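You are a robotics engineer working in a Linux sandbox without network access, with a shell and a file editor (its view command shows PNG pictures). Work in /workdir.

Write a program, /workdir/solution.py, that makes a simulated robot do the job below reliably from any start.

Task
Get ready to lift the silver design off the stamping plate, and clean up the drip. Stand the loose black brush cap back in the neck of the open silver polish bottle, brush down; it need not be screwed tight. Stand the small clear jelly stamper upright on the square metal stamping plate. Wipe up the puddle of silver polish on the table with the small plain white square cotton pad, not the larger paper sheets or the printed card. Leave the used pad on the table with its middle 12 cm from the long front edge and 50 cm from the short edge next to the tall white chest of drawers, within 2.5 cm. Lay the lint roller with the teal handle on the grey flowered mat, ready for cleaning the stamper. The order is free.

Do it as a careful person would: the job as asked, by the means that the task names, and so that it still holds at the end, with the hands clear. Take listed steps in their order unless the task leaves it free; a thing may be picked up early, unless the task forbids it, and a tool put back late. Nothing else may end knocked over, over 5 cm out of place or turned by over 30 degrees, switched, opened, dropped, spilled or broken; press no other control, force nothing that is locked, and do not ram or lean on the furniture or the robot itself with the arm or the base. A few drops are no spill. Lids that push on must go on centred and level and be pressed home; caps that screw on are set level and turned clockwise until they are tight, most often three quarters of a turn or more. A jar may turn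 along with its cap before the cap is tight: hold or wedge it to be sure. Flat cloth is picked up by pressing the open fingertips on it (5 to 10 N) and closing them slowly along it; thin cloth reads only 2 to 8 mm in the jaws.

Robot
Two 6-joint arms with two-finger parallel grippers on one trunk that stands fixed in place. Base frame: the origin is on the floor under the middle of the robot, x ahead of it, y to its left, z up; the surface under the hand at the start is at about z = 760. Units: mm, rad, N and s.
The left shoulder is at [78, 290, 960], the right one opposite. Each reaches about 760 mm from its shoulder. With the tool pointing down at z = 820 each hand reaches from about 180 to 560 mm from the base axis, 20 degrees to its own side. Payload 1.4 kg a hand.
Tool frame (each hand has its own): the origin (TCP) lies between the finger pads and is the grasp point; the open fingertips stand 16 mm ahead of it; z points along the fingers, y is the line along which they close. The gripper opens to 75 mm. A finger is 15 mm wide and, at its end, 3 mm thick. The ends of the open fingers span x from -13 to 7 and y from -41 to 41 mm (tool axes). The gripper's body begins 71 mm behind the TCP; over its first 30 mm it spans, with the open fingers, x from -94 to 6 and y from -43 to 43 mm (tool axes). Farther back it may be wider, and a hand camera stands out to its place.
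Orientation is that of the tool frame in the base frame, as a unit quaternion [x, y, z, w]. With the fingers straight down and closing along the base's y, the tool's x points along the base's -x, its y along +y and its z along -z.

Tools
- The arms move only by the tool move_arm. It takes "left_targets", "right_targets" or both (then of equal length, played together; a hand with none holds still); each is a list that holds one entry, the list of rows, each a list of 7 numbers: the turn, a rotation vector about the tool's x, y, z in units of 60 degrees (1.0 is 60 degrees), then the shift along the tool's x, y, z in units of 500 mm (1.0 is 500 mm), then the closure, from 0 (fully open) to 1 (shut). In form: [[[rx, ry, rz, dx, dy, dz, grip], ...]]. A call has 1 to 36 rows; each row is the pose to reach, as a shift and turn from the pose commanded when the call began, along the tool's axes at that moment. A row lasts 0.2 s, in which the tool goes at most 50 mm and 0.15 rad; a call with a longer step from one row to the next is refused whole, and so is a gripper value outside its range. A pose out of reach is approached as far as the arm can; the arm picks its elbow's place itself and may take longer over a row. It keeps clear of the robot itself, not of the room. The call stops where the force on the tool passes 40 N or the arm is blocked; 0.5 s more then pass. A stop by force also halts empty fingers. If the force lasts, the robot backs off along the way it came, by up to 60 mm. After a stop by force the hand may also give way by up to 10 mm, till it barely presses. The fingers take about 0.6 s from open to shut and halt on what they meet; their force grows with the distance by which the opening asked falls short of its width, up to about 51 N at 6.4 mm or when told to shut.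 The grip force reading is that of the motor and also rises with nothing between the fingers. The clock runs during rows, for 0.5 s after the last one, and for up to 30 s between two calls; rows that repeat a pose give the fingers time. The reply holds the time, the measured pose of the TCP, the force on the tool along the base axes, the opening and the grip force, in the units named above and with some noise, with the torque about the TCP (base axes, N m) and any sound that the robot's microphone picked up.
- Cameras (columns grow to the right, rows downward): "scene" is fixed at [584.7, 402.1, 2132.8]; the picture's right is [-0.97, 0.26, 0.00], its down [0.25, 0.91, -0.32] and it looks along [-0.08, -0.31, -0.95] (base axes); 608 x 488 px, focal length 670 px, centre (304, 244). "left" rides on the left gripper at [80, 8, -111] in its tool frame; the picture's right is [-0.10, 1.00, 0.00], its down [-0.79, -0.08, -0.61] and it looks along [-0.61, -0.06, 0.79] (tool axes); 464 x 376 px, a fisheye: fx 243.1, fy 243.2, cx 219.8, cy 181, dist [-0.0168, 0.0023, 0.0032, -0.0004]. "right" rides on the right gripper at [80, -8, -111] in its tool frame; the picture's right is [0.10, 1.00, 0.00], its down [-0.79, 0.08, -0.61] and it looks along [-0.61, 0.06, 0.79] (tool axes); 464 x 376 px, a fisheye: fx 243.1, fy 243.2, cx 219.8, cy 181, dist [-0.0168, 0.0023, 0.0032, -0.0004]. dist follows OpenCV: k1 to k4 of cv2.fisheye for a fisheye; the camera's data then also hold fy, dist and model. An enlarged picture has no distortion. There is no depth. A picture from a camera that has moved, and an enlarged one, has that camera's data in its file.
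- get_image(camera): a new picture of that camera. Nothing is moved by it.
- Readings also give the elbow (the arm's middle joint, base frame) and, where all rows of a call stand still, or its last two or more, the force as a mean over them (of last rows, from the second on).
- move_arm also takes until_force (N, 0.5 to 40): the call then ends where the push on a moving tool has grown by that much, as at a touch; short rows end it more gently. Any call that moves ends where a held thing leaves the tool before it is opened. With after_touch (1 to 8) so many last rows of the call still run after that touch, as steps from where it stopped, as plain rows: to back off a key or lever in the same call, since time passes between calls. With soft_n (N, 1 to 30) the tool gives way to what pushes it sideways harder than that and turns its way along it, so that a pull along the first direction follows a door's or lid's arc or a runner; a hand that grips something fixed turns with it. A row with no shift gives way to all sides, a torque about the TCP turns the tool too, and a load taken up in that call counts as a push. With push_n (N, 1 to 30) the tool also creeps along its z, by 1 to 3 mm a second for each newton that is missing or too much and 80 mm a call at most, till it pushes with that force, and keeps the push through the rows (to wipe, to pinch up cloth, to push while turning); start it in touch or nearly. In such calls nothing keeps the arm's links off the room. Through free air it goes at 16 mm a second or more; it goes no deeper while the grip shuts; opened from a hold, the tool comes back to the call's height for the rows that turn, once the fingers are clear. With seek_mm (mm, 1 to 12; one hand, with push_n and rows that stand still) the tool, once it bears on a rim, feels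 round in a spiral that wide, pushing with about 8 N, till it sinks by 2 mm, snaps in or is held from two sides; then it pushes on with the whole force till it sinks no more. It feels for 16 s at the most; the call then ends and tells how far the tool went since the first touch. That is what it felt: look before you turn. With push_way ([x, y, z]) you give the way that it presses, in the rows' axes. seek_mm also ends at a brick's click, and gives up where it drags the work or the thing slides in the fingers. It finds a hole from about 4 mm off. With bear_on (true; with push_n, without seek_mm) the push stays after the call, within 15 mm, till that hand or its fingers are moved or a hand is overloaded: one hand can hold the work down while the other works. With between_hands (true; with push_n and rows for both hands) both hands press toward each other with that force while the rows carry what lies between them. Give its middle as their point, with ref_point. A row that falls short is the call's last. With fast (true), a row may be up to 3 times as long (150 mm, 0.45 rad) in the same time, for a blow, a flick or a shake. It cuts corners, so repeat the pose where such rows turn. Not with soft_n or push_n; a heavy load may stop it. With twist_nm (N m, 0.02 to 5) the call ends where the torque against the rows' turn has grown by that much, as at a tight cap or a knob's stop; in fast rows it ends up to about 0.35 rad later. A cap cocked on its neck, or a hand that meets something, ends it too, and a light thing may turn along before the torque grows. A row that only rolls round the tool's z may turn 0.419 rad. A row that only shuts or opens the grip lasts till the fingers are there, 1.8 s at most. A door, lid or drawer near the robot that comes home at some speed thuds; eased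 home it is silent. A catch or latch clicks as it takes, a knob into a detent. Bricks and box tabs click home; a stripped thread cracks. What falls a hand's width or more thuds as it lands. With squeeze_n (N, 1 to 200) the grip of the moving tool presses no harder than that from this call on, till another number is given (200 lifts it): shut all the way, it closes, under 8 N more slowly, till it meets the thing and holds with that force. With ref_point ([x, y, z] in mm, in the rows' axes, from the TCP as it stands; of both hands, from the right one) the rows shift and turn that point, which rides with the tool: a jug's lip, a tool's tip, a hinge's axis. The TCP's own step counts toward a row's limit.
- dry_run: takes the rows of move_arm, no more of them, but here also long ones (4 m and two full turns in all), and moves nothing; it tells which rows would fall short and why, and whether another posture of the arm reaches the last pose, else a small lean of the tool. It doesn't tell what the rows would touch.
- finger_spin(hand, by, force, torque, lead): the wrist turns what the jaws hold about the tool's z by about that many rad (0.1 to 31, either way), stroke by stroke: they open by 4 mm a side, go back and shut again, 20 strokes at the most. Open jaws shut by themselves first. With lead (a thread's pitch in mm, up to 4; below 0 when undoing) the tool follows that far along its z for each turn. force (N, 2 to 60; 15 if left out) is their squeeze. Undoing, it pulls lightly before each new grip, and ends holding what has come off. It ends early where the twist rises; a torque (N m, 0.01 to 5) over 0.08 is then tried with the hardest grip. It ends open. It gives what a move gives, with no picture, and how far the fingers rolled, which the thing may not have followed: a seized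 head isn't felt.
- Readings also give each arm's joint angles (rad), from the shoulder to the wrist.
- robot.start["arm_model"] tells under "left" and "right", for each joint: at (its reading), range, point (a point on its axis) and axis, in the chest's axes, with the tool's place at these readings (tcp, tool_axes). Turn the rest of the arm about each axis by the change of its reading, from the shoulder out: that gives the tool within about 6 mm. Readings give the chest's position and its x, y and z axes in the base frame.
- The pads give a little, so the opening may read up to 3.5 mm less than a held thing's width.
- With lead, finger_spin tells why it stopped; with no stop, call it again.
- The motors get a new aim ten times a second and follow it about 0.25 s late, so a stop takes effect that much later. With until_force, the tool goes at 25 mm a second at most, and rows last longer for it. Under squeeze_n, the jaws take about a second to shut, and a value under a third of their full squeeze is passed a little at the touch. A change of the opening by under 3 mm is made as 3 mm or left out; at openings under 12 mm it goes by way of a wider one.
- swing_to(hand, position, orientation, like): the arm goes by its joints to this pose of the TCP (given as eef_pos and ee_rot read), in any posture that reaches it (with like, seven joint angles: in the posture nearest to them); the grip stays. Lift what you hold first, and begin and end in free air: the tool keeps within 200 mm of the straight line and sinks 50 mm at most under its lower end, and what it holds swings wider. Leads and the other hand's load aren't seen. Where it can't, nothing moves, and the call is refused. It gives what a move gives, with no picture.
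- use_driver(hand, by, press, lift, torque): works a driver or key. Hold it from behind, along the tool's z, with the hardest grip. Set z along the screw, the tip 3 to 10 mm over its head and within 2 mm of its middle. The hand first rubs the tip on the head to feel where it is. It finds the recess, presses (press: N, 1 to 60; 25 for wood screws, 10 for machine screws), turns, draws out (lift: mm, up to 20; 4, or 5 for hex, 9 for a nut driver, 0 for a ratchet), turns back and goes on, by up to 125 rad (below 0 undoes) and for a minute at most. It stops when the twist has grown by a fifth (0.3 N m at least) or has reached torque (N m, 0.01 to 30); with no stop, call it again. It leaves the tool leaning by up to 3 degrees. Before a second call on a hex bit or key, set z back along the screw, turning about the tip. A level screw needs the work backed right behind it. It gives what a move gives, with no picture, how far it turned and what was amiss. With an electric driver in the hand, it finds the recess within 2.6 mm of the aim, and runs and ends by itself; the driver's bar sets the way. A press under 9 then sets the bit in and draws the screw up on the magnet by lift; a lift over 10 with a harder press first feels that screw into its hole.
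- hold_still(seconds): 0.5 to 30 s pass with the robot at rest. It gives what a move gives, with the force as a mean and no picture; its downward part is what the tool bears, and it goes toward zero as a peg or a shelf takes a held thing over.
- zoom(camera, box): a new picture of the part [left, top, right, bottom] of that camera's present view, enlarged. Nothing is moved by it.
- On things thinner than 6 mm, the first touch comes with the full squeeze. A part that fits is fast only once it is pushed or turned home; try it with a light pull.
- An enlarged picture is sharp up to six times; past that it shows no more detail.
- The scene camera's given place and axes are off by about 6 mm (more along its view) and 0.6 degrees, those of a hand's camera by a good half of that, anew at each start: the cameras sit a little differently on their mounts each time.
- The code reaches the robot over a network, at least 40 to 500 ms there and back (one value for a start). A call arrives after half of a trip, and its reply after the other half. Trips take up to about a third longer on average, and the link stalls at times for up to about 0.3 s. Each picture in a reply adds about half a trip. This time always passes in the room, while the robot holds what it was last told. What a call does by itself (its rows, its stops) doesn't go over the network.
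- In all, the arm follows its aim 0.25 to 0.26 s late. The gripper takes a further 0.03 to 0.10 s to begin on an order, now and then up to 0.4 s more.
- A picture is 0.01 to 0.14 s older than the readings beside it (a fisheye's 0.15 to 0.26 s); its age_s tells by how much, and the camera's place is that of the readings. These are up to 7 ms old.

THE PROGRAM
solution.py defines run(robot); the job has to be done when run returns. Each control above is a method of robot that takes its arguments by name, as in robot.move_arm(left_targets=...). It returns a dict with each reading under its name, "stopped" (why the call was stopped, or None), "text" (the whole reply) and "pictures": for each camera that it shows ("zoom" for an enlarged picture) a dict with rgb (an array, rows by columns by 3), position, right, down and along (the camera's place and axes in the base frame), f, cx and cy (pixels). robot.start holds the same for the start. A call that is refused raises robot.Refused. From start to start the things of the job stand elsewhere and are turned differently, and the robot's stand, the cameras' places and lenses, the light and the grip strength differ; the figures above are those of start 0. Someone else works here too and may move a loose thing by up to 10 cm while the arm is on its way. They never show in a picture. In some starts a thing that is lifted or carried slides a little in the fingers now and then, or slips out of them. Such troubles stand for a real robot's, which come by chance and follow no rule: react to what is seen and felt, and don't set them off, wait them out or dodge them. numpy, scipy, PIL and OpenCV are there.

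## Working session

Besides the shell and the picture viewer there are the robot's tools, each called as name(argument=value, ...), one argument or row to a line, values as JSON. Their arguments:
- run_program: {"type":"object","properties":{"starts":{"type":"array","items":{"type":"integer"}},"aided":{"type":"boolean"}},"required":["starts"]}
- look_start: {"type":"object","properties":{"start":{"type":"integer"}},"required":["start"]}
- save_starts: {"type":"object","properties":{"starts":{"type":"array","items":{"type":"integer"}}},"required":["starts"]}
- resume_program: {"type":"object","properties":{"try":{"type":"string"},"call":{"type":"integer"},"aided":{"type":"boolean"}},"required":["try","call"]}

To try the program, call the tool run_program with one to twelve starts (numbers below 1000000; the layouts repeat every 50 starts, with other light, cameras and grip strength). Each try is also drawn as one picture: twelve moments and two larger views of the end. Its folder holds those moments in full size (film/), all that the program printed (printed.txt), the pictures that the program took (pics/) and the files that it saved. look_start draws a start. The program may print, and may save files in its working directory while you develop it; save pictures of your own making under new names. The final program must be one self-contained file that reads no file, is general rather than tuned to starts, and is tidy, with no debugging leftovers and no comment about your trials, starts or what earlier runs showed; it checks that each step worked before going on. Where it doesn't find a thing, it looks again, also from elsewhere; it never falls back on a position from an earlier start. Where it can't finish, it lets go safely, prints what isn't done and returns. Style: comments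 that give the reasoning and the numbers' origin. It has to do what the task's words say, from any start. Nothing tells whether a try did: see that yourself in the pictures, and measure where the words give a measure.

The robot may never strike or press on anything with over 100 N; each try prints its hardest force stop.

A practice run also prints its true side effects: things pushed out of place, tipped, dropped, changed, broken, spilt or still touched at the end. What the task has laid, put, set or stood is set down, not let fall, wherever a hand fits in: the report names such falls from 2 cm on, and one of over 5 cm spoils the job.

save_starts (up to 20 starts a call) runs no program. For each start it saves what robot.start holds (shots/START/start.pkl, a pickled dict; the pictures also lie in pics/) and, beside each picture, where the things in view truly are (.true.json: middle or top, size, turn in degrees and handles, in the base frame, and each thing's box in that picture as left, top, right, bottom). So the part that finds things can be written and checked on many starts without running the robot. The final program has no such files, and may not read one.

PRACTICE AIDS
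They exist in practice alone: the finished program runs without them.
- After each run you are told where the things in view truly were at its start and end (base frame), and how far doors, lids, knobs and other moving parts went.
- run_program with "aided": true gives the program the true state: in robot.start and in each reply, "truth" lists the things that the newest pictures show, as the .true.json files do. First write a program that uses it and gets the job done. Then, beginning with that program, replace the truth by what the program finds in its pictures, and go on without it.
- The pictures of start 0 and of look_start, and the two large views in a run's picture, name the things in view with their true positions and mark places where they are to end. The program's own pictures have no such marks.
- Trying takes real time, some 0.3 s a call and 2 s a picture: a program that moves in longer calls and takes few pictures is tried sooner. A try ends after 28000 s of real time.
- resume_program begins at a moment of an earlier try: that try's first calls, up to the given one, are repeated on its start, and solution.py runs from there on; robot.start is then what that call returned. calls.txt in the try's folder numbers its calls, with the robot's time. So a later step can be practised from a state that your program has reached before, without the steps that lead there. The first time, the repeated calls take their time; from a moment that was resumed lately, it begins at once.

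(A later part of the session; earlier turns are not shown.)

```bash
cd /workdir; python - <<'E'
import glob,re,numpy as np
for f in sorted(glob.glob('runs/0[34]*/log.txt')):
    o=[f"{m[2]}(r{m[3]},{np.hypot(*map(float,m[1].split())):.0f})" for l in open(f) if (m:=re.search(r'fit the stamper moved \[(.*?)\] \[\] score (\S+) reach (\d+)',l))]
    if o: print(f[5:-8],' '.join(o))
E
cat > t82.py <<'E'
import dev,glob,numpy as np
M=dev.load();np.set_printoptions(precision=2,suppress=True,linewidth=200)
for f in sorted(glob.glob('runs/04[08]*/views.pkl')):
    run=f.split('/')[1];V=[v for v in dev.views(run,M) if v.tag=='mat'];out=[]
    for n in sorted({v.extra['n'] for v in V})[:6]:
        W=[v for v in V if v.extra['n']==n];c=W[0].extra['centre']
        P=M.Plan(W,c+[-9,12,0],(60,60),.4,25);x,s=M.STAMPER.fit(P.view,c[:2]+[-9,12],7,P)
        k=tuple(np.int32((x-P.points[0,0,:2])/.4));out.append(f'{s:.2f}{M.STAMPER.cue(P)[k]:+.2f}')
    print(run,*out)
E
python t82.py
```

```text
039_start3 0.41(r12,1) 0.43(r3,0)
040_start1 0.44(r12,1) 0.48(r3,0)
040_start3 0.18(r12,5) 0.19(r12,4)
040_start5 0.40(r12,1) 0.47(r3,0)
040_start8 0.38(r12,1) 0.37(r3,0)
048_start0 0.51(r3,0) 0.50(r12,0) 0.46(r3,0)
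048_start10 0.37(r3,1) 0.37(r12,0) 0.45(r3,0)
048_start13 0.46(r3,1) 0.45(r12,1) 0.41(r3,0)
048_start19 0.35(r3,1) 0.09(r12,13) 0.37(r3,0)
048_start2 0.49(r3,1) 0.49(r12,1) 0.49(r3,0) 0.57(r3,1) 0.56(r12,1) 0.47(r3,0)
048_start3 0.30(r3,0) 0.17(r12,16) 0.25(r3,0) 0.32(r3,1) 0.15(r12,16) 0.28(r3,0)
048_start4 0.59(r3,1) 0.58(r12,1) 0.56(r3,0)
048_start6 0.33(r3,0) 0.33(r12,0) 0.36(r3,0)
048_start7 0.39(r3,0) 0.39(r12,1) 0.46(r3,0)
048_start8 0.40(r3,1) 0.40(r12,1) 0.47(r3,0)
040_start1 0.13-0.20 0.10-0.20 0.29-0.00 0.30+0.00 0.29+0.00
040_start3 0.11-0.20 0.10-0.20 0.10-0.20 0.10-0.20 0.10-0.20 0.11-0.20
040_start5 0.12-0.20 0.14-0.20 0.14-0.20 0.30+0.00 0.30+0.00 0.30+0.00
040_start8 0.14-0.20 0.15-0.20 0.13-0.20 0.36+0.00 0.37+0.00 0.36+0.00
048_start0 0.11-0.20 0.12-0.20 0.12-0.20 0.31-0.00 0.31+0.00 0.31+0.00
048_start10 0.15-0.20 0.16-0.20 0.30+0.00 0.30+0.00 0.30+0.00 0.30+0.00
048_start13 0.12-0.20 0.08-0.20 0.28-0.10 0.28-0.10 0.28-0.05 0.28-0.04
048_start19 0.12-0.20 0.13-0.20 0.30+0.00 0.31+0.00 0.31-0.00 0.30+0.00
048_start2 0.12-0.20 0.11-0.20 0.11-0.20 0.35+0.00 0.35+0.00 0.34+0.00
048_start3 0.11-0.20 0.15-0.20 0.14-0.20 0.32-0.05 0.32-0.04 0.32-0.00
048_start4 0.16-0.20 0.16-0.20 0.29+0.00 0.29+0.00 0.30+0.00 0.29+0.00
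048_start6 0.11-0.20 0.12-0.20 0.23-0.00 0.23-0.00 0.26+0.00 0.26+0.00
048_start7 0.12-0.20 0.13-0.20 0.12-0.20 0.33-0.07 0.32-0.06 0.32-0.05
048_start8 0.14-0.20 0.12-0.20 0.12-0.20 0.36+0.00 0.36+0.00 0.37+0.00
```

```bash
cd /workdir; cat ed.py; cp -r src src_048; cat > /tmp/e5.py <<'E'
import sys;sys.path.insert(0,'/workdir')
from ed import *
sub('c_arm.py','''        return np.clip(stations, np.maximum(LOW + 0.005, [-9, -9, FOREARM_BEND + 0.08, -9, -9, -9]), HIGH - 0.005)
''','''        """The elbow stays a little bent; shoulder and wrist make up for that, so that only reach is lost."""
        stations = np.asarray(stations)
        lacking = np.maximum(FOREARM_BEND + 0.08 - stations[..., 2:3], 0)
        return np.clip(stations + lacking * [0, -0.5, 1, -0.5, 0, 0], LOW + 0.005, HIGH - 0.005)
''')
sub('d_plan.py','STAND = block(np.array([45.0, 0]), 0, 880, (120, 420))','STAND = block(np.array([47.0, 0]), 0, 863, (122, 420))')
sub('d_plan.py','near = np.exp(-np.abs(spare) / 7) +','near = 2 * np.exp(-np.abs(spare) / 8) +')
sub('e_things.py','''    def find(self, plan, count=8):
        """The likeliest places in a plan, with their scores, the best first."""
''','''    def find(self, plan, count=8, expected=None):
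        """The likeliest places in a plan, with their scores, the best first.

        Where a hand has just left the thing, a fainter outline will do: the soaked pad is as dull
        as the table, and the plate's pattern shines through the stamper.
        """
''')
sub('e_things.py','''        cue = self.cue(plan)
''','''        cue = self.cue(plan)
        if expected is not None:
            cue += self.least / 2 * (np.linalg.norm(plan.points[..., :2] - expected[:2], axis=-1) < 15)
''')
sub('e_things.py','''    def find(self, plan, count=8):
        """Tries''','''    def find(self, plan, count=8, expected=None):
        """Tries''')
sub('e_things.py','Stamper("the stamper", 0.27, 0.26,','Stamper("the stamper", 0.27, 0.23,')
cut('f_survey.py','''        """Notes the place at which a plan shows a thing, if it does.
''','''    def _credible''','''        """Notes the place at which a plan shows a thing, if it does."""
        for x, score in shape.find(plan, 12, self.left.get(shape)):
            if score > shape.least and self._credible(shape, x, score, plan):
                self.places[shape] = x
                return

''')
sub('g_errand.py','''    if score < shape.least_close:
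        raise Trouble(f"{shape.name} is not where it was")''','''    if score < shape.least_close * (1 if reach > 3 else 0.75):  # a narrow search has fewer look-alikes
        raise Trouble(f"{shape.name} is not where it was")''')
sub('g_errand.py','''        """Lowers the thing till it is aimed 2 mm into what it stands on; the soft arm takes that up."""
''','''        """Lowers the thing till it is aimed 2 mm into what it stands on; the soft arm takes that up.

        A hand that stays higher than that twice has met the ground early.
        """
''')
sub('g_errand.py','''        self.arm.settle(self.over(-2)[0], (6, 3), 2)
''','''        for _ in range(2):
            if self.arm.nudge(self.over(-2)[0])[2] < 3:
                break
''')
sub('g_errand.py','''    DOUBT = (0.05, 0.05, 0.08, 0.1)  #''','''    SLIDE = 18.0  # how far the thing may slide between the pads and still be held
    DOUBT = (0.05, 0.05, 0.08, 0.1)  #''')
sub('g_errand.py','((0.6, [10, 0, 9, 0.6],','((0.6, [self.SLIDE, 0, self.SLIDE, 0.6],')
sub('g_errand.py','''    SHAPE, OPENING, SQUEEZE, WIDTH, PLUMB = CAP, 28.0, 20, (12, 19), 46.0
''','''    SHAPE, OPENING, SQUEEZE, WIDTH, PLUMB, SLIDE = CAP, 28.0, 20, (12, 19), 46.0, 10.0
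''')
cut('g_errand.py','''        """By the handle, near to the roll''','''        hand, (roll, handle) =''','''        """By the handle, near to the roll, which is the heavy end, and as deep as the table allows."""
        way, place, pitch, roll = combinations([1.0, -1.0], np.arange(-28.0, -71, -14), np.radians(np.arange(55, 136, 5.0)),
                                               np.radians(np.arange(-20, 21, 10.0)))
        R = turn(2, np.arccos(way)) @ grasp_axes(heading(0.0), -UP, pitch, roll)
        inward = unit(R[..., 2] * [0, 1, 1])
        tips = (FINGER[2:4] + [0, self.OPENING / 2 + 3, 0]) * [[[1, 1, 1]], [[1, -1, 1]]]
        lowest = (R[:, 2] @ tips.reshape(-1, 3).T).min(1)
        p = place[:, None] * heading(0.0) + ROLLER.z * UP + ((ROLLER.z + lowest - TABLE_Z - 4.5) / np.cos(roll))[:, None] * inward
        cost = (place / 70) ** 2 + (pitch - 1.6) ** 2 + (roll / 0.3) ** 2
''')
sub('g_errand.py','''        hand, (roll, handle) = hand_shape(arm, self.WIDTH[0]), ROLLER.blocks(np.zeros(3))
        gap = np.minimum(clearance(hand, p, R, [roll]), clearance(hand[hand[:, 2] < -50], p, R, [handle]))
        return p, R, np.where(gap > 6, (place / 70) ** 2 + (pitch - 1.6) ** 2, np.inf)
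''','''        hand, (sheets, handle) = hand_shape(arm, self.WIDTH[0]), ROLLER.blocks(np.zeros(3))
        gap = np.minimum(clearance(hand, p, R, [sheets]), clearance(hand[hand[:, 2] < -50], p, R, [handle]))
        return p, R, np.where(gap > 6, cost, np.inf)

    def outline(self, eye):
        """The hand hides the end that is not on its camera's side."""
        lines = super().outline(eye)
        return lines[3:6] if self.grip[1][0, 0] > 0 else lines[:3]
''')
sub('h_job.py','''            self.perform(StamperErrand(self.arms, self.survey))
''','''            self.left[STAMPER] = self.survey[PLATE]
            self.perform(StamperErrand(self.arms, self.survey))
''')
sub('h_job.py','''        if np.linalg.norm(stop - self.x[:2]) > within + 5:''','''        if np.linalg.norm(stop - self.x[:2]) > within + 10:''')
sub('h_job.py','''    def pad_lies(self):
        pad = self.survey[PAD]
        return pad is not None and self.pad_goal is not None and np.linalg.norm(pad[:2] - self.pad_goal) < 11
''','''    def pad_lies(self):
        """Of the 25 mm allowed, 8 are kept for the errors of measuring."""
        pad = self.survey[PAD]
        return pad is not None and self.pad_goal is not None and np.linalg.norm(pad[:2] - self.pad_goal) < 17
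''')
E
python /tmp/e5.py; sed -i 's/def find_after(r,shape,plan,count=8)/def find_after(r,shape,plan,*a)/' devrun.py; sed -i 's/Survey(mat,None)/Survey(mat,{})/' t19.py
cat > t83.py <<'E'
from t78 import *
import time
for run in sys.argv[1:]:
    J=job(run);S=J.survey;line=run
    for E in (M.CapErrand,M.StamperErrand,M.RollerErrand):
        t=time.time()
        try:
            e=E(J.arms,S);P=M.compose(e.goal,e.grip);Q=M.compose(M.frame(e.x),e.grip);line+=f' | {e.arm.side[0]} {e.cost:.1f} lean {np.degrees(np.arccos(-P[1][2,2])):.0f} spare {e.arm.solve(*Q)[1]:.0f} {e.arm.solve(*P)[1]:.0f}'
            if E is M.RollerErrand: line+=f' {e.grip[0]} z {e.grip[1][:,2]}'
        except M.Trouble as x: line+=' | NONE'
        line+=f' {time.time()-t:.0f}s'
        if E is M.CapErrand: S.places[M.CAPPED]=S[M.BOTTLE];del S.places[M.BOTTLE],S.places[M.CAP]
        if E is M.StamperErrand: S.places[M.STAMPER]=S[M.PLATE][:2]
    print(line,flush=True)
E
nproc; for s in 10 2 3 7 8 6; do python t83.py 048_start$s & done; wait
```

```text
def sub(f,a,b,n=1):
    s=open('/workdir/src/'+f).read();assert s.count(a)>=1,(f,a);assert n==0 or s.count(a)==n,(f,a,s.count(a));open('/workdir/src/'+f,'w').write(s.replace(a,b))
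def cut(f,a,b,new):
    "replace from a up to (not including) b; b None = end"
    s=open('/workdir/src/'+f).read();assert s.count(a)==1,(f,a,s.count(a));i=s.index(a);j=len(s) if b is None else s.index(b,i+1);open('/workdir/src/'+f,'w').write(s[:i]+new+s[j:])
2
048_start2 | r 2.2 lean 52 spare 21 24 1s | l 3.4 lean 50 spare 52 21 0s | l 3.8 lean 18 spare 76 26 [-42.     0.46 785.62] z [ 0.26 -0.17 -0.95] 7s
048_start8 | r 0.5 lean 56 spare 104 34 2s | l 0.8 lean 45 spare 30 91 1s | l 1.8 lean 10 spare 294 39 [-56.    -0.19 784.11] z [ 0.    0.17 -0.98] 4s
048_start7 | r 0.9 lean 46 spare 26 40 1s | l 0.7 lean 45 spare 33 41 1s | l 1.3 lean 18 spare 178 44 [-28.     0.46 785.62] z [ 0.26 -0.17 -0.95] 5s
048_start3 | l 0.6 lean 52 spare 31 51 1s | l 0.4 lean 35 spare 72 38 1s | l 1.7 lean 25 spare 297 42 [-42.     0.   781.29] z [ 0.42  0.   -0.91] 2s
048_start10 | r 0.7 lean 48 spare 28 44 2s | l 0.5 lean 35 spare 27 66 0s | l 2.9 lean 22 spare 284 110 [-42.     1.99 788.46] z [ 0.17 -0.34 -0.93] 2s
048_start6 | r 0.7 lean 54 spare 42 34 1s | l 0.4 lean 35 spare 62 36 1s | l 2.2 lean 31 spare 256 26 [-42.    -0.4  785.26] z [-0.5   0.15 -0.85] 2s
```

run_program(
  starts=[0,7,8,13,19,10,2,3],
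  aided=true,
)

```text
start 0: the program ran to its end; ended at 531 s after 381 calls; force stops 0; side effects: none; picture: runs/049_start0/film.png
truly, at the start (base frame, mm): polish brush cap middle [641.0, 35.0, 770.0], turned 32.0 degrees; silver stamping polish middle [564.0, 45.0, 785.0], turned -66.0 degrees; jelly stamper middle [654.0, 183.0, 784.0], turned -109.0 degrees; penguin stamping plate middle [639.0, 62.0, 762.0], turned 126.0 degrees; cotton pad middle [400.0, -100.0, 761.0], its own corners [[369.0, -77.0, 761.0], [377.0, -131.0, 761.0], [431.0, -123.0, 761.0], [423.0, -69.0, 761.0]], 100% lying open; table front strip top [355.0, 50.0, 760.0], turned -90.0 degrees; lint roller middle [380.0, 295.0, 783.0], turned -150.0 degrees; flowered work mat middle [648.0, 50.0, 761.0], turned -90.0 degrees; sticky roll middle [336.0, 270.0, 783.0], turned to -0.0 degrees (shut 0.0, open 360.0); practice nail on the grey stand middle [533.0, 165.0, 778.0], turned -78.0 degrees; practice nail on the white stand middle [540.0, 220.0, 778.0], turned -95.0 degrees; polish brush cap middle [555.0, -205.0, 798.0], turned -115.0 degrees; practice nail on the pink stand middle [550.0, 305.0, 777.0], turned -86.0 degrees; practice nail on the black stand middle [600.0, 225.0, 778.0], turned -104.0 degrees; blue stamping polish middle [555.0, -205.0, 783.0], turned -115.0 degrees; jelly stamper head middle [654.0, 183.0, 813.0], slid to -0.0 (shut 0.0, open 4.0)
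truly, at the end (base frame, mm): polish brush cap middle [564.0, 47.0, 804.0], turned 15.0 degrees; silver stamping polish middle [564.0, 47.0, 785.0], turned -68.0 degrees; jelly stamper middle [636.0, 66.0, 785.0], turned -124.0 degrees; penguin stamping plate middle [635.0, 66.0, 762.0], turned 126.0 degrees; cotton pad middle [355.0, -204.0, 761.0], its own corners [[324.0, -181.0, 761.0], [333.0, -235.0, 761.0], [386.0, -226.0, 761.0], [377.0, -172.0, 761.0]], 100% lying open; table front strip top [355.0, 50.0, 760.0], turned -90.0 degrees; lint roller middle [610.0, 155.0, 784.0], turned 44.0 degrees; flowered work mat middle [647.0, 53.0, 761.0], turned -90.0 degrees
truly, parts that move: sticky roll turns from 0 (shut) to 360 (open) degrees: -0 at the start, -6.4 to -0 on the way, -1 at the end; jelly stamper head slides from 0 (shut) to 4 (open) mm: -0 at the start, -0 to -0 on the way, -0 at the end
All steps are done.
calls 381 time None real 783s goal err [ 2.9 -4.6]

start 7: the program ran to its end; ended at 235 s after 162 calls; force stops 0; side effects: none; picture: runs/049_start7/film.png
truly, at the start (base frame, mm): polish brush cap middle [641.0, 36.0, 770.0], turned 32.0 degrees; silver stamping polish middle [580.0, -128.0, 785.0], turned -116.0 degrees; jelly stamper middle [654.0, 167.0, 784.0], turned 163.0 degrees; penguin stamping plate middle [639.0, 62.0, 762.0], turned 127.0 degrees; cotton pad middle [400.0, -100.0, 761.0], its own corners [[369.0, -77.0, 761.0], [377.0, -131.0, 761.0], [431.0, -123.0, 761.0], [423.0, -69.0, 761.0]], 100% lying open; table front strip top [355.0, 50.0, 760.0], turned -90.0 degrees; lint roller middle [296.0, 218.0, 783.0], turned 125.0 degrees; flowered work mat middle [648.0, 50.0,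 761.0], turned -90.0 degrees; sticky roll middle [267.0, 260.0, 783.0], turned to -0.0 degrees (shut 0.0, open 360.0); polish brush cap middle [555.0, -205.0, 798.0], turned -115.0 degrees; practice nail on the grey stand middle [533.0, 165.0, 778.0], turned -78.0 degrees; blue stamping polish middle [555.0, -205.0, 783.0], turned -115.0 degrees; polish brush cap middle [565.0, -265.0, 798.0], turned -101.0 degrees; practice nail on the white stand middle [540.0, 220.0, 778.0], turned -95.0 degrees; white stamping polish middle [565.0, -265.0, 783.0], turned -101.0 degrees; polish brush cap middle [625.0, -210.0, 798.0], turned -87.0 degrees
truly, at the end (base frame, mm): polish brush cap middle [579.0, -126.0, 809.0], turned -40.0 degrees; silver stamping polish middle [578.0, -129.0, 785.0], turned -116.0 degrees; jelly stamper middle [654.0, 167.0, 784.0], turned 163.0 degrees; penguin stamping plate middle [639.0, 62.0, 762.0], turned 126.0 degrees; cotton pad middle [400.0, -100.0, 761.0], its own corners [[369.0, -77.0, 761.0], [377.0, -131.0, 761.0], [431.0, -123.0, 761.0], [423.0, -69.0, 761.0]], 100% lying open; table front strip top [355.0, 50.0, 760.0], turned -90.0 degrees; lint roller middle [296.0, 218.0, 783.0], turned 125.0 degrees; flowered work mat middle [648.0, 50.0, 761.0], turned -90.0 degrees; sticky roll middle [267.0, 260.0, 783.0], turned to -0.0 degrees (shut 0.0, open 360.0)
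truly, parts that move: sticky roll turns from 0 (shut) to 360 (open) degrees: -0 at the start, -0 to -0 on the way, -0 at the end; jelly stamper head slides from 0 (shut) to 4 (open) mm: -0 at the start, -0 to -0 on the way, -0 at the end; dispenser lid turns from 0 (shut) to 125 (open) degrees: 0 at the start, 0 to 0 on the way, 0 at the end
~~~~~^^^^^^^^
  File "/tmp/built_12789.py", line 1834, in perform
    action.run()
    ~~~~~~~~~~^^
  File "/tmp/built_12789.py", line 1618, in run
    self.look_at_lean()
    ~~~~~~~~~~~~~~~~~^^
  File "/workdir/devrun.py", line 12, in g
    if after: after(r,*a,**k)
              ~~~~~^^^^^^^^^^
  File "/workdir/devrun.py", line 60, in <lambda>
    wrap(M.CapErrand,'look_at_lean',lambda r,e:log(f' LEAN {e.lean} q {ST["q"]:.2f}',cap_truth(e)))
                                                                                     ~~~~~~~~~^^^
  File "/workdir/devrun.py", line 51, in cap_truth
    T=truth_of(e)
  File "/workdir/devrun.py", line 40, in truth_of
    T=[t for t in ST['r'].last.get('truth') or [] if 'centre' in t];c=e.survey.mat.centre;o=''
                                                                      ^^^^^^^^
AttributeError: 'CapPinch' object has no attribute 'survey'

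calls 162 time 234.8 real 255s goal err None

start 8: the program ran to its end; ended at 511 s after 404 calls; force stops 0; side effects: none; picture: runs/049_start8/film.png
truly, at the start (base frame, mm): polish brush cap middle [541.0, -15.0, 770.0], turned 32.0 degrees; silver stamping polish middle [482.0, 77.0, 785.0], turned -80.0 degrees; jelly stamper middle [651.0, 59.0, 784.0], turned 85.0 degrees; penguin stamping plate middle [539.0, 12.0, 762.0], turned 126.0 degrees; cotton pad middle [300.0, -150.0, 761.0], its own corners [[269.0, -127.0, 761.0], [277.0, -181.0, 761.0], [331.0, -173.0, 761.0], [323.0, -119.0, 761.0]], 100% lying open; table front strip top [255.0, 0.0, 760.0], turned -90.0 degrees; lint roller middle [268.0, 289.0, 783.0], turned 38.0 degrees; flowered work mat middle [548.0, 0.0, 761.0], turned -90.0 degrees; practice nail on the grey stand middle [433.0, 115.0, 778.0], turned -78.0 degrees; practice nail on the white stand middle [440.0, 170.0, 778.0], turned -95.0 degrees; polish brush cap middle [455.0, -255.0, 798.0], turned -115.0 degrees; sticky roll middle [308.0, 321.0, 783.0], turned to -0.0 degrees (shut 0.0, open 360.0); blue stamping polish middle [455.0, -255.0, 783.0], turned -115.0 degrees; practice nail on the pink stand middle [450.0, 255.0, 777.0], turned -86.0 degrees; practice nail on the black stand middle [500.0, 175.0, 778.0], turned -104.0 degrees; polish brush cap middle [465.0, -315.0, 798.0], turned -101.0 degrees
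truly, at the end (base frame, mm): polish brush cap middle [480.0, 76.0, 804.0], turned 104.0 degrees; silver stamping polish middle [480.0, 76.0, 785.0], turned -80.0 degrees; jelly stamper middle [536.0, 7.0, 785.0], turned 46.0 degrees; penguin stamping plate middle [537.0, 11.0, 762.0], turned 126.0 degrees; cotton pad middle [242.0, -251.0, 761.0], its own corners [[212.0, -226.0, 761.0], [217.0, -281.0, 761.0], [271.0, -276.0, 761.0], [267.0, -222.0, 761.0]], 100% lying open; table front strip top [255.0, 0.0, 760.0], turned -90.0 degrees; lint roller middle [452.0, -52.0, 784.0], turned -83.0 degrees; flowered work mat middle [546.0, -1.0, 761.0], turned -90.0 degrees; polish brush cap middle [470.0, -380.0, 798.0], turned -59.0 degrees; polish brush cap middle [465.0, -315.0, 798.0], turned -101.0 degrees; gel polish bottle middle [470.0, -380.0, 783.0], turned -59.0 degrees; clean-up brush middle [465.0, 423.0, 764.0], turned 3.0 degrees; white stamping polish middle [465.0, -315.0, 783.0], turned -101.0 degrees; polish brush cap middle [455.0, -255.0, 798.0], turned -115.0 degrees; dotting tool middle [462.0, 381.0, 764.0], turned -4.0 degrees; practice nail on the yellow stand middle [455.0, 315.0, 777.0], turned -68.0 degrees
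truly, parts that move: sticky roll turns from 0 (shut) to 360 (open) degrees: -0 at the start, -1.5 to 0.5 on the way, 0.2 at the end; jelly stamper head slides from 0 (shut) to 4 (open) mm: -0 at the start, -0 to -0 on the way, -0 at the end
All steps are done.
calls 404 time None real 619s goal err [ 4.6 -0.8]

start 13: the program ran to its end; ended at 624 s after 430 calls; force stops 0; side effects: none; picture: runs/049_start13/film.png
truly, at the start (base frame, mm): polish brush cap middle [591.0, 35.0, 770.0], turned 32.0 degrees; silver stamping polish middle [498.0, -122.0, 785.0], turned -55.0 degrees; jelly stamper middle [663.0, 157.0, 784.0], turned -100.0 degrees; penguin stamping plate middle [589.0, 62.0, 762.0], turned 126.0 degrees; cotton pad middle [350.0, -100.0, 761.0], its own corners [[319.0, -77.0, 761.0], [327.0, -131.0, 761.0], [381.0, -123.0, 761.0], [373.0, -69.0, 761.0]], 100% lying open; table front strip top [305.0, 50.0, 760.0], turned -90.0 degrees; lint roller middle [345.0, 330.0, 783.0], turned -165.0 degrees; flowered work mat middle [598.0, 50.0, 761.0], turned -90.0 degrees; sticky roll middle [295.0, 316.0, 783.0], turned to -0.0 degrees (shut 0.0, open 360.0); polish brush cap middle [505.0, -205.0, 798.0], turned -115.0 degrees; blue stamping polish middle [505.0, -205.0, 783.0], turned -115.0 degrees; polish brush cap middle [515.0, -265.0, 798.0], turned -101.0 degrees; practice nail on the grey stand middle [483.0, 165.0, 778.0], turned -78.0 degrees; practice nail on the white stand middle [490.0, 220.0, 778.0], turned -95.0 degrees; white stamping polish middle [515.0, -265.0, 783.0], turned -101.0 degrees; polish brush cap middle [575.0, -210.0, 798.0], turned -87.0 degrees
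truly, at the end (base frame, mm): polish brush cap middle [497.0, -121.0, 804.0], turned -65.0 degrees; silver stamping polish middle [497.0, -121.0, 785.0], turned -54.0 degrees; jelly stamper middle [587.0, 61.0, 785.0], turned -108.0 degrees; penguin stamping plate middle [588.0, 61.0, 762.0], turned 127.0 degrees; cotton pad middle [298.0, -210.0, 761.0], its own corners [[269.0, -184.0, 761.0], [273.0, -239.0, 761.0], [326.0, -234.0, 761.0], [324.0, -182.0, 761.0]], 100% lying open; table front strip top [305.0, 50.0, 760.0], turned -90.0 degrees; lint roller middle [509.0, 40.0, 784.0], turned -97.0 degrees; flowered work mat middle [596.0, 49.0, 761.0], turned -90.0 degrees
truly, parts that move: sticky roll turns from 0 (shut) to 360 (open) degrees: -0 at the start, -15 to 10.8 on the way, 10.5 at the end; jelly stamper head slides from 0 (shut) to 4 (open) mm: -0 at the start, -0 to -0 on the way, -0 at the end
All steps are done.
calls 430 time None real 765s goal err [2.6 0.2]

start 19: the program ran to its end; ended at 555 s after 419 calls; force stops 0; side effects: none; picture: runs/049_start19/film.png
truly, at the start (base frame, mm): polish brush cap middle [591.0, -15.0, 770.0], turned 32.0 degrees; silver stamping polish middle [531.0, -102.0, 785.0], turned 47.0 degrees; jelly stamper middle [539.0, 105.0, 784.0], turned -112.0 degrees; penguin stamping plate middle [589.0, 12.0, 762.0], turned 126.0 degrees; cotton pad middle [350.0, -150.0, 761.0], its own corners [[319.0, -127.0, 761.0], [327.0, -181.0, 761.0], [381.0, -173.0, 761.0], [373.0, -119.0, 761.0]], 100% lying open; table front strip top [305.0, 0.0, 760.0], turned -90.0 degrees; lint roller middle [331.0, 259.0, 783.0], turned 119.0 degrees; flowered work mat middle [598.0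, 0.0, 761.0], turned -90.0 degrees; sticky roll middle [306.0, 304.0, 783.0], turned to -0.0 degrees (shut 0.0, open 360.0); polish brush cap middle [505.0, -255.0, 798.0], turned -115.0 degrees; practice nail on the grey stand middle [483.0, 115.0, 778.0], turned -78.0 degrees; practice nail on the white stand middle [490.0, 170.0, 778.0], turned -95.0 degrees; jelly stamper head middle [539.0, 105.0, 813.0], slid to -0.0 (shut 0.0, open 4.0); blue stamping polish middle [505.0, -255.0, 783.0], turned -115.0 degrees; practice nail on the pink stand middle [500.0, 255.0, 777.0], turned -86.0 degrees; polish brush cap middle [515.0, -315.0, 798.0], turned -101.0 degrees
truly, at the end (base frame, mm): polish brush cap middle [530.0, -103.0, 804.0], turned -54.0 degrees; silver stamping polish middle [530.0, -103.0, 785.0], turned 46.0 degrees; jelly stamper middle [590.0, 12.0, 785.0], turned -127.0 degrees; penguin stamping plate middle [589.0, 12.0, 762.0], turned 126.0 degrees; cotton pad middle [288.0, -249.0, 761.0], its own corners [[261.0, -223.0, 761.0], [261.0, -276.0, 761.0], [315.0, -276.0, 761.0], [316.0, -223.0, 761.0]], 100% lying open; table front strip top [305.0, 0.0, 760.0], turned -90.0 degrees; lint roller middle [572.0, 91.0, 784.0], turned 46.0 degrees; flowered work mat middle [598.0, 0.0, 761.0], turned -90.0 degrees; polish brush cap middle [520.0, -380.0, 798.0], turned -59.0 degrees
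truly, parts that move: sticky roll turns from 0 (shut) to 360 (open) degrees: -0 at the start, -5.3 to 2.4 on the way, -5.2 at the end; jelly stamper head slides from 0 (shut) to 4 (open) mm: -0 at the start, -0 to -0 on the way, -0 at the end
Could not wipe up the puddle this time: the pad does not follow the fingers
All steps are done.
calls 419 time None real 692s goal err [ 1.7 -1.4]

start 10: the program ran to its end; ended at 602 s after 443 calls; force stops 0; side effects: none; picture: runs/049_start10/film.png
truly, at the start (base frame, mm): polish brush cap middle [591.0, 85.0, 770.0], turned 32.0 degrees; silver stamping polish middle [543.0, -40.0, 785.0], turned 62.0 degrees; jelly stamper middle [649.0, 183.0, 784.0], turned -82.0 degrees; penguin stamping plate middle [589.0, 112.0, 762.0], turned 126.0 degrees; cotton pad middle [350.0, -50.0, 761.0], its own corners [[319.0, -27.0, 761.0], [327.0, -81.0, 761.0], [381.0, -73.0, 761.0], [373.0, -19.0, 761.0]], 100% lying open; table front strip top [305.0, 100.0, 760.0], turned -90.0 degrees; lint roller middle [240.0, 258.0, 783.0], turned -63.0 degrees; flowered work mat middle [598.0, 100.0, 761.0], turned -90.0 degrees; sticky roll middle [263.0, 212.0, 783.0], turned to -0.0 degrees (shut 0.0, open 360.0); practice nail on the grey stand middle [483.0, 215.0, 778.0], turned -78.0 degrees; practice nail on the white stand middle [490.0, 270.0, 778.0], turned -95.0 degrees; practice nail on the pink stand middle [500.0, 355.0, 777.0], turned -86.0 degrees; polish brush cap middle [505.0, -155.0, 798.0], turned -115.0 degrees; practice nail on the black stand middle [550.0, 275.0, 778.0], turned -104.0 degrees; blue stamping polish middle [505.0, -155.0, 783.0], turned -115.0 degrees; practice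 nail on the yellow stand middle [505.0, 415.0, 777.0], turned -68.0 degrees
truly, at the end (base frame, mm): polish brush cap middle [542.0, -41.0, 804.0], turned -35.0 degrees; silver stamping polish middle [542.0, -41.0, 785.0], turned 62.0 degrees; jelly stamper middle [589.0, 112.0, 785.0], turned -80.0 degrees; penguin stamping plate middle [590.0, 112.0, 762.0], turned 127.0 degrees; cotton pad middle [302.0, -154.0, 761.0], its own corners [[272.0, -132.0, 761.0], [280.0, -186.0, 761.0], [333.0, -177.0, 761.0], [323.0, -123.0, 761.0]], 100% lying open; table front strip top [305.0, 100.0, 760.0], turned -90.0 degrees; lint roller middle [588.0, 202.0, 784.0], turned 30.0 degrees; flowered work mat middle [598.0, 100.0, 761.0], turned -90.0 degrees
truly, parts that move: sticky roll turns from 0 (shut) to 360 (open) degrees: -0 at the start, -11.2 to -0 on the way, -11.2 at the end; jelly stamper head slides from 0 (shut) to 4 (open) mm: -0 at the start, -0 to -0 on the way, -0 at the end; dispenser lid turns from 0 (shut) to 125 (open) degrees: 0 at the start, 0 to 0 on the way, 0 at the end; dryer fan turns from 0 (shut) to 360 (open) degrees: 0 at the start, 0 to 0 on the way, 0 at the end
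Could not stand the stamper on the plate this time: the stamper is not where it was
All steps are done.
calls 443 time None real 690s goal err [ 1.6 -0.4]

start 2: the program ran to its end; ended at 623 s after 396 calls; force stops 0; side effects: none; picture: runs/049_start2/film.png
truly, at the start (base frame, mm): polish brush cap middle [641.0, -15.0, 770.0], turned 32.0 degrees; silver stamping polish middle [572.0, -12.0, 785.0], turned 156.0 degrees; jelly stamper middle [662.0, 178.0, 784.0], turned -6.0 degrees; penguin stamping plate middle [639.0, 12.0, 762.0], turned 126.0 degrees; cotton pad middle [400.0, -150.0, 761.0], its own corners [[369.0, -127.0, 761.0], [377.0, -181.0, 761.0], [431.0, -173.0, 761.0], [423.0, -119.0, 761.0]], 100% lying open; table front strip top [355.0, 0.0, 760.0], turned -90.0 degrees; lint roller middle [353.0, 170.0, 783.0], turned -140.0 degrees; flowered work mat middle [648.0, 0.0, 761.0], turned -90.0 degrees; sticky roll middle [314.0, 137.0, 783.0], turned to -0.0 degrees (shut 0.0, open 360.0); practice nail on the grey stand middle [533.0, 115.0, 778.0], turned -78.0 degrees; practice nail on the white stand middle [540.0, 170.0, 778.0], turned -95.0 degrees; practice nail on the pink stand middle [550.0, 255.0, 777.0], turned -86.0 degrees; practice nail on the black stand middle [600.0, 175.0, 778.0], turned -104.0 degrees; polish brush cap middle [555.0, -255.0, 798.0], turned -115.0 degrees; practice nail on the yellow stand middle [555.0, 315.0, 777.0], turned -68.0 degrees; practice nail on the green stand middle [610.0, 255.0, 777.0], turned -77.0 degrees
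truly, at the end (base frame, mm): polish brush cap middle [571.0, -10.0, 804.0], turned 103.0 degrees; silver stamping polish middle [571.0, -10.0, 785.0], turned 156.0 degrees; jelly stamper middle [636.0, 9.0, 785.0], turned -22.0 degrees; penguin stamping plate middle [638.0, 14.0, 762.0], turned 126.0 degrees; cotton pad middle [340.0, -249.0, 761.0], its own corners [[313.0, -226.0, 761.0], [315.0, -279.0, 761.0], [369.0, -273.0, 761.0], [365.0, -221.0, 761.0]], 100% lying open; table front strip top [355.0, 0.0, 760.0], turned -90.0 degrees; lint roller middle [626.0, 88.0, 784.0], turned 36.0 degrees; flowered work mat middle [647.0, 2.0, 761.0], turned -90.0 degrees
truly, parts that move: sticky roll turns from 0 (shut) to 360 (open) degrees: -0 at the start, -0.6 to 23.2 on the way, 23.2 at the end; jelly stamper head slides from 0 (shut) to 4 (open) mm: -0 at the start, -0 to -0 on the way, -0 at the end
All steps are done.
calls 396 time None real 676s goal err [ 2.9 -3.8]

start 3: the program ran to its end; ended at 629 s after 471 calls; force stops 1, the hardest at 40 N; side effects: none; picture: runs/049_start3/film.png
truly, at the start (base frame, mm): polish brush cap middle [641.0, 85.0, 770.0], turned 32.0 degrees; silver stamping polish middle [569.0, 130.0, 785.0], turned 146.0 degrees; jelly stamper middle [620.0, 202.0, 784.0], turned 95.0 degrees; penguin stamping plate middle [639.0, 112.0, 762.0], turned 126.0 degrees; cotton pad middle [400.0, -50.0, 761.0], its own corners [[369.0, -27.0, 761.0], [377.0, -81.0, 761.0], [431.0, -73.0, 761.0], [423.0, -19.0, 761.0]], 100% lying open; table front strip top [355.0, 100.0, 760.0], turned -90.0 degrees; lint roller middle [293.0, 361.0, 783.0], turned -61.0 degrees; flowered work mat middle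 [648.0, 100.0, 761.0], turned -90.0 degrees; sticky roll middle [317.0, 316.0, 783.0], turned to -0.0 degrees (shut 0.0, open 360.0); practice nail on the grey stand middle [533.0, 215.0, 778.0], turned -78.0 degrees; practice nail on the white stand middle [540.0, 270.0, 778.0], turned -95.0 degrees; practice nail on the pink stand middle [550.0, 355.0, 777.0], turned -86.0 degrees; polish brush cap middle [555.0, -155.0, 798.0], turned -115.0 degrees; jelly stamper head middle [620.0, 202.0, 813.0], slid to -0.0 (shut 0.0, open 4.0); practice nail on the yellow stand middle [555.0, 415.0, 777.0], turned -68.0 degrees; practice nail on the black stand middle [600.0, 275.0, 778.0], turned -104.0 degrees
truly, at the end (base frame, mm): polish brush cap middle [567.0, 131.0, 804.0], turned 45.0 degrees; silver stamping polish middle [567.0, 131.0, 785.0], turned 146.0 degrees; jelly stamper middle [639.0, 111.0, 785.0], turned 87.0 degrees; penguin stamping plate middle [639.0, 112.0, 762.0], turned 127.0 degrees; cotton pad middle [412.0, -88.0, 761.0], its own corners [[396.0, -56.0, 761.0], [378.0, -103.0, 761.0], [430.0, -122.0, 761.0], [446.0, -70.0, 761.0]], 100% lying open; table front strip top [355.0, 100.0, 760.0], turned -90.0 degrees; lint roller middle [572.0, 15.0, 784.0], turned -68.0 degrees; flowered work mat middle [648.0, 100.0, 761.0], turned -90.0 degrees; polish brush cap middle [555.0, -155.0, 798.0], turned -115.0 degrees; polish brush cap middle [565.0, -215.0, 798.0], turned -101.0 degrees; blue stamping polish middle [555.0, -155.0, 783.0], turned -115.0 degrees; polish brush cap middle [625.0, -160.0, 798.0], turned -87.0 degrees; sticky roll middle [592.0, -32.0, 784.0], turned to -0.2 degrees (shut 0.0, open 360.0); white stamping polish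 middle [565.0, -215.0, 783.0], turned -101.0 degrees; polish brush cap middle [570.0, -280.0, 798.0], turned -59.0 degrees; polish brush cap middle [635.0, -220.0, 798.0], turned -73.0 degrees
truly, parts that move: sticky roll turns from 0 (shut) to 360 (open) degrees: -0 at the start, -0.2 to 1.6 on the way, -0.2 at the end; jelly stamper head slides from 0 (shut) to 4 (open) mm: -0 at the start, -0 to -0 on the way, -0 at the end
Could not stand the stamper on the plate this time: the stamper is not where it was
Could not wipe up the puddle this time: the left arm was stopped: stopped in row 2 (left hand): the force on the tool passed its limit at 40 N (the readings are from after the stop); the commanded pose is now the measured one
Could not wipe up the puddle this time: neither arm can slide the pad along its way
Could not leave the pad at its place this time: the right arm was stopped: out of reach
Could not leave the pad at its place this time: the right arm was stopped: out of reach
Not done: wipe up the puddle; leave the pad at its place
calls 471 time None real 793s goal err [ 2.3 -0.5]
```

```bash
cd /workdir; sed -i "s/c=e.survey.mat.centre;o=''/c=e.arm.mat.centre;o=''/" devrun.py; grep -h "HOVER\|LEAN\|CAPPINCH" runs/049_start*/log.txt | cut -c1-150; grep -n -A200 "PAD GOAL" runs/049_start3/log.txt | grep -v "reach 3 " | sed 's/SURVEY.*cotton pad/pad/' | cut -c1-150 | head -70
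```

```text
[117]  HOVER 61 after 12 at [-0.3 -0.3  4.7] true [  1.  -2. 843.] tilt 4 bottle [564.0, 45.0, 785.0]
[141]  HOVER 32 after 6 at [-0.4  0.   6.7] true [ -1.   0. 816.] tilt 5 bottle [564.0, 46.0, 785.0]
[143]  LEAN [-0.1 -0.2] q 0.67 true [  0.   0. 804.] tilt 0 bottle [564.0, 46.0, 785.0]
[126]  HOVER 61 after 5 at [-0.4  0.1  3.9] true [  1.   1. 841.] tilt 3 bottle [543.0, -40.0, 785.0]
[165]  HOVER 32 after 10 at [ 0.2 -0.3  2.5] true [  1.   0. 811.] tilt 4 bottle [542.0, -41.0, 785.0]
[167]  LEAN [-0.1  0. ] q 0.78 true [  0.   0. 804.] tilt 0 bottle [542.0, -41.0, 785.0]
[96]  HOVER 61 after 4 at [-0.1 -0.2  8.2] true [  2.   0. 848.] tilt 3 bottle [498.0, -122.0, 785.0]
[120]  HOVER 32 after 6 at [0.3 0.4 5.8] true [  0.   1. 817.] tilt 4 bottle [498.0, -122.0, 785.0]
[122]  LEAN [0. 0.] q 0.83 true [  0.   0. 804.] tilt 0 bottle [498.0, -121.0, 785.0]
[138]  HOVER 61 after 13 at [ 0.1 -0.2  2.6] true [  2.   1. 843.] tilt 3 bottle [531.0, -102.0, 785.0]
[173]  HOVER 32 after 9 at [-0.5 -0.1  5.2] true [  0.   1. 817.] tilt 5 bottle [530.0, -103.0, 785.0]
[175]  LEAN [0.  0.3] q 0.83 true [  0.   0. 804.] tilt 0 bottle [530.0, -103.0, 785.0]
[139]  HOVER 61 after 18 at [-1.8  0.3  1.2] true [ -1.   1. 841.] tilt 2 bottle [572.0, -12.0, 785.0]
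[166]  HOVER 32 after 6 at [-0.4 -0.   7.5] true [  0.   0. 818.] tilt 2 bottle [572.0, -12.0, 785.0]
[168]  LEAN [ 0.  -0.4] q 0.68 true [  0.   0. 804.] tilt 0 bottle [572.0, -12.0, 785.0]
[129]  HOVER 61 after 13 at [0.5 0.4 2. ] true [  2.  -1. 842.] tilt 4 bottle [569.0, 130.0, 785.0]
[168]  HOVER 32 after 10 at [-0.1  0.2  5.1] true [  1.   0. 816.] tilt 6 bottle [567.0, 131.0, 785.0]
[170]  LEAN [ 0.1 -0.4] q 0.80 true [  0.   0. 804.] tilt 0 bottle [568.0, 131.0, 785.0]
[102]  HOVER 61 after 6 at [-0.1  0.4  6.2] true [  2.   1. 844.] tilt 3 bottle [580.0, -128.0, 785.0]
[134]  HOVER 32 after 9 at [0.4 0.1 2.5] true [  1.   2. 812.] tilt 5 bottle [578.0, -129.0, 785.0]
[136]  LEAN [ 0.2 13.3] q 0.74 true [  1.   3. 809.] tilt 22 bottle [578.0, -129.0, 785.0]
[152] CAPPINCH right cost 0.1 [ 0.2 13.3]
    wrap(M.CapErrand,'look_at_lean',lambda r,e:log(f' LEAN {e.lean} q {ST["q"]:.2f}',cap_truth(e)))
[135]  HOVER 61 after 12 at [ 0.3 -0.4  2.9] true [  1.  -2. 844.] tilt 4 bottle [482.0, 77.0, 785.0]
[155]  HOVER 32 after 5 at [0.2 0.3 3.6] true [  1.  -1. 816.] tilt 4 bottle [482.0, 77.0, 785.0]
[157]  LEAN [ 0.3 -0.6] q 0.69 true [  0.   0. 804.] tilt 0 bottle [482.0, 77.0, 785.0]
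113:[344] PAD GOAL error [ 2.3 -0.5]
114-[344] PADSLIDE left cost 0.2 [[335.2  43.3  12. ]
115- [335.6 167.3  12. ]
116- [403.6 167.1   5. ]
117- [402.8 -94.9  20. ]]
119-[349]    fit the cotton pad moved [0.2 0. ] [0.] score 1.15 reach 12 camz 942
120-[352]   approach z 800 [ 2.4 -0.5  8.6] 1.0deg
122-[353]    fit the cotton pad moved [-0.7  0.5] [0.] score 0.93 reach 6 camz 915
123-[356]   approach z 782 [ 2.9  0.6 -1.6] 1.2deg
124-[357]   pressed [ 2.6 -0.4  2.4]
125-[360]    no locate at [358.8  13.6 781.2]
126-[361]    fit the cotton pad moved [ 2.  -3.8] [0.] score 0.84 reach 10 camz 891
128-[364]    no locate at [335.8  45.2 780.3]
129-[365]    fit the cotton pad moved [-0.5 -0.3] [0.] score 0.78 reach 10 camz 890
131-[365]   slid, pad off [-0.3 -1.8] hand off pad [0.9 3.8 2.8] F [2.7, -4.3, 7.9]
132-[368]    no locate at [313.4 170.2 779.5]
133-[369]    fit the cotton pad moved [-2.2 -0.5] [-3.6] score 0.78 reach 10 camz 894
135-[373]    fit the cotton pad moved [-4.5  0.9] [-22.5] score 0.75 reach 10 camz 897
137-[377]    fit the cotton pad moved [-0.9  0.9] [0.3] score 0.83 reach 10 camz 896
139-[377]   slid, pad off [-2.4  9.2] hand off pad [8.7 2.4 3.6] F [-3.5, 1.3, 4.7]
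140-[381]    fit the cotton pad moved [ 0.3 -0.2] [0.3] score 0.80 reach 10 camz 894
142-[381]   slid, pad off [ 3.4 -3.3] hand off pad [8.4 2.5 2.8] F [-4.7, 0.5, 3.0]
143-[385]    no locate at [422.6 -87.5 781.4]
144-[386]    fit the cotton pad moved [0.5 2.8] [-4.9] score 0.66 reach 10 camz 893
146-[386]   slid, pad off [12.   7.7] hand off pad [ 7.9 -0.3  3.9] F [-5.1, 6.0, 3.0]
147-[388]   jaws 32 31.9
148-[394]    fit the cotton pad moved [3.4 4.6] [-13.3] score 0.15 reach 5 camz 894
149-[394]    fit the cotton pad moved [1.4 4.7] [2.3] score 0.75 reach 10 camz 920
150-[394]   clings False lift [-1.  4. 26.]
151-[399] Could not wipe up the puddle this time: the left arm was stopped: stopped in row 2 (left hand): the force on the tool passed its limit at 40
152-[415] pad [-234.4 -186.8   72.2] stands 3 puddles [506, 353] scores  bottle 0.32/0.28 capped 0.82/0.45 plate 1.23/0.40 cap 0.44/0.40 stamper 0.46/
153-[415] Could not wipe up the puddle this time: neither arm can slide the pad along its way
154-[431] pad [-234.2 -186.8   72.2] stands 3 puddles [468, 347] scores  bottle 0.33/0.29 capped 0.83/0.44 plate 1.23/0.40 cap 0.43/0.41 stamper 0.46/
155-[431] PADSLIDE right cost 0.1 [[ 355.4 -145.7    6. ]]
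156-[435] Could not leave the pad at its place this time: the right arm was stopped: out of reach
157-[451] pad [-234.4 -186.8   70.5] stands 3 puddles [347, 276] scores  bottle 0.33/0.29 capped 0.83/0.44 plate 1.23/0.41 cap 0.44/0.40 stamper 0.45/
158-[451] PADSLIDE right cost 0.2 [[ 355.4 -145.7    6. ]]
159-[455] Could not leave the pad at its place this time: the right arm was stopped: out of reach
160-[471] pad [-234.3 -186.9   70.1] stands 3 puddles [354, 349] scores  bottle 0.33/0.28 capped 0.82/0.44 plate 1.23/0.41 cap 0.43/0.42 stamper 0.46/
161-[471] Not done: wipe up the puddle; leave the pad at its place
```

```bash
cd /workdir; python t74.py 049_start3 356 400 | cut -c1-170;  python t74.py 049_start3 431 437 | cut -c1-170; python - <<'E'
import dev
C=dev.calls('049_start3')
for n in range(386,437):
    if C[n][0]=='move_arm' and (C[n][2]['stopped'] or 'reach' in C[n][2]['text']): print(n,C[n][2]['text'][:420].replace('\n',' | '))
E
```

```text
357 8 cmd [0. 0. 0.] pos [398.1 -66.3 787.7] F [1.5, 0.5, 4.3] [0.73, 0.92, 1.27, 0.85, 1.54, 1.75] {'push_n': 1} 
358 23 cmd [-64.7  90.2  -2.4] pos [355.2  -4.5 789.7] F [2.6, -3.7, 6.1] [0.67, 0.59, 1.91, 0.42, 1.51, 1.72] {'push_n': 1} 
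362 9 cmd [-24.2  32.   -6.2] pos [332.9  26.5 789.6] F [3.8, -4.4, 7.6] [0.64, 0.48, 2.1, 0.34, 1.5, 1.69] {'push_n': 1} 
366 26 cmd [ -5.9 118.7 -12.8] pos [314.5 157.4 784.7] F [1.9, -2.9, 7.0] [0.28, 0.32, 2.37, 0.32, 1.41, 1.31] {'push_n': 1} 
370 6 cmd [25.3  2.  -0.2] pos [319.2 169.4 782.3] F [-5.6, -1.5, 4.1] [0.24, 0.38, 2.29, 0.42, 1.43, 1.27] {'push_n': 1} 
374 5 cmd [20.8 -9.3  0.2] pos [339.5 167.8 781.9] F [-4.5, 0.8, 4.3] [0.24, 0.44, 2.19, 0.47, 1.46, 1.27] {'push_n': 1} 
378 15 cmd [72.1 -8.4  1.1] pos [413.6 157.3 782.1] F [-5.8, 0.5, 3.1] [0.23, 0.64, 1.83, 0.61, 1.46, 1.26] {'push_n': 1} 
382 36 cmd [  -0.9 -188.3   11.7] pos [419.4 -22.  787. ] F [-8.3, 6.4, 4.8] [0.61, 0.87, 1.38, 0.78, 1.49, 1.65] {'push_n': 1} 
383 16 cmd [ -1.2 -82.    2.3] pos [ 419.2 -105.8  789.4] F [-10.6, 10.7, 4.4] [0.74, 1.1, 0.94, 0.98, 1.49, 1.78] {'push_n': 1} 
387 1 cmd [4.5 1.9 0. ] pos [ 420.4 -105.8  789.6] F [-7.5, 7.8, 3.1] [0.74, 1.1, 0.93, 0.99, 1.49, 1.78] {} 
388 3 cmd [0. 0. 0.] pos [ 422.2 -107.2  790.1] F [-3.2, 3.2, 3.7] [0.74, 1.1, 0.93, 0.98, 1.49, 1.78] {} 
389 5 cmd [-0.2  0.2 18. ] pos [ 419.8 -105.5  791.8] F [-1.1, 1.8, -1.4] [0.74, 1.1, 0.92, 1.0, 1.49, 1.78] {} 
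390 5 cmd [-0.6  0.5 18.1] pos [ 416.4 -102.8  800.5] F [-5.1, 4.9, -1.9] [0.74, 1.1, 0.9, 1.05, 1.49, 1.78] {} 
391 5 cmd [-0.5  0.5 18.1] pos [ 417.2 -102.8  818.8] F [3.9, -3.0, -2.6] [0.74, 1.08, 0.86, 1.1, 1.49, 1.78] {} 
395 7 cmd [-4.5  4.9 37.7] pos [412.9 -98.5 857.5] F [-2.4, 3.1, -1.9] [0.74, 1.01, 0.83, 1.2, 1.49, 1.78] {} 
396 7 cmd [0. 0. 0.] pos [411.9 -98.5 862.1] F [-2.2, 0.4, -1.3] [0.74, 1.0, 0.84, 1.19, 1.49, 1.79] {} 
397 10 cmd [-6.9  8.7 57. ] pos [405.9 -92.3 914.7] F [6.2, -5.4, -0.4] [0.74, 0.96, 0.69, 1.38, 1.49, 1.78] {} 
398 9 cmd [ 18.8 -12.   79.9] pos [ 455.7 -132.  1026.8] F [-15.8, 14.2, -11.9] [0.74, 0.95, 0.39, 1.29, 1.5, 1.78] {} 
399 30 cmd [-325.4  622.2  -21.5] pos [ 467.1 -130.4  999. ] F [4.0, -3.3, 0.9] [0.72, 0.99, 0.41, 1.25, 1.51, 1.77] {} stopped in row 2 (left hand): the force on the too
432 22 cmd [247.3 430.1 -94.2] pos [ 415.2 -132.8  926.2] F [-5.5, -1.2, -1.5] [0.32, 0.5, 1.42, 1.23, 1.56, 1.45] {} 
433 10 cmd [-9.  -4.3 58. ] pos [ 407.6 -137.2  967.4] F [-2.6, -1.5, -5.7] [0.32, 0.48, 1.27, 1.42, 1.57, 1.45] {} 
434 9 cmd [30.4  7.8 74.8] pos [ 428.6 -138.9 1024.8] F [-9.7, -0.4, -17.0] [0.33, 0.49, 1.02, 1.54, 1.63, 1.43] {} 
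435 20 cmd [-298.6 -350.7  -19.3] pos [ 134.6 -471.   975.9] F [0.0, -1.3, 1.3] [-1.25, -0.1, 1.95, 1.36, 1.46, -0.02] {} 
399 time: 548.5 | left_eef_pos: [467.1, -130.4, 999.0] | left_ee_rot: [-0.478, 0.845, -0.237, 0.046] | left_contact_force: [4.0, -3.3, 0.9] | left_torque: [-0.05, -0.13, 0.0] | left_width: 31.9 | left_grip_force: 0.1 | left_joint angles: [0.723, 0.99, 0.0, 0.412, 1.255, 1.506, 1.768] | left_elbow: [240.9, 141.0, 1104.9] | left hand out of reach, approached as far as the arm can: row 2 (row 2: joint 4 at its end (1 is at the shoulder); sho
432 time: 585.0 | left_eef_pos: [460.3, -127.5, 1000.5] | left_ee_rot: [-0.478, 0.847, -0.227, 0.043] | left_contact_force: [4.6, -3.9, 1.0] | left_torque: [0.04, 0.0, 0.01] | left_width: 31.9 | left_grip_force: 0.0 | left_joint angles: [0.726, 0.976, 0.0, 0.424, 1.279, 1.504, 1.768] | left_elbow: [238.0, 142.1, 1108.0] | right_eef_pos: [415.2, -132.8, 926.2] | right_ee_rot: [0.536, 0.844, 0.002, -0.007] | right_contact_force: [-5.5, -1.2, -1
```

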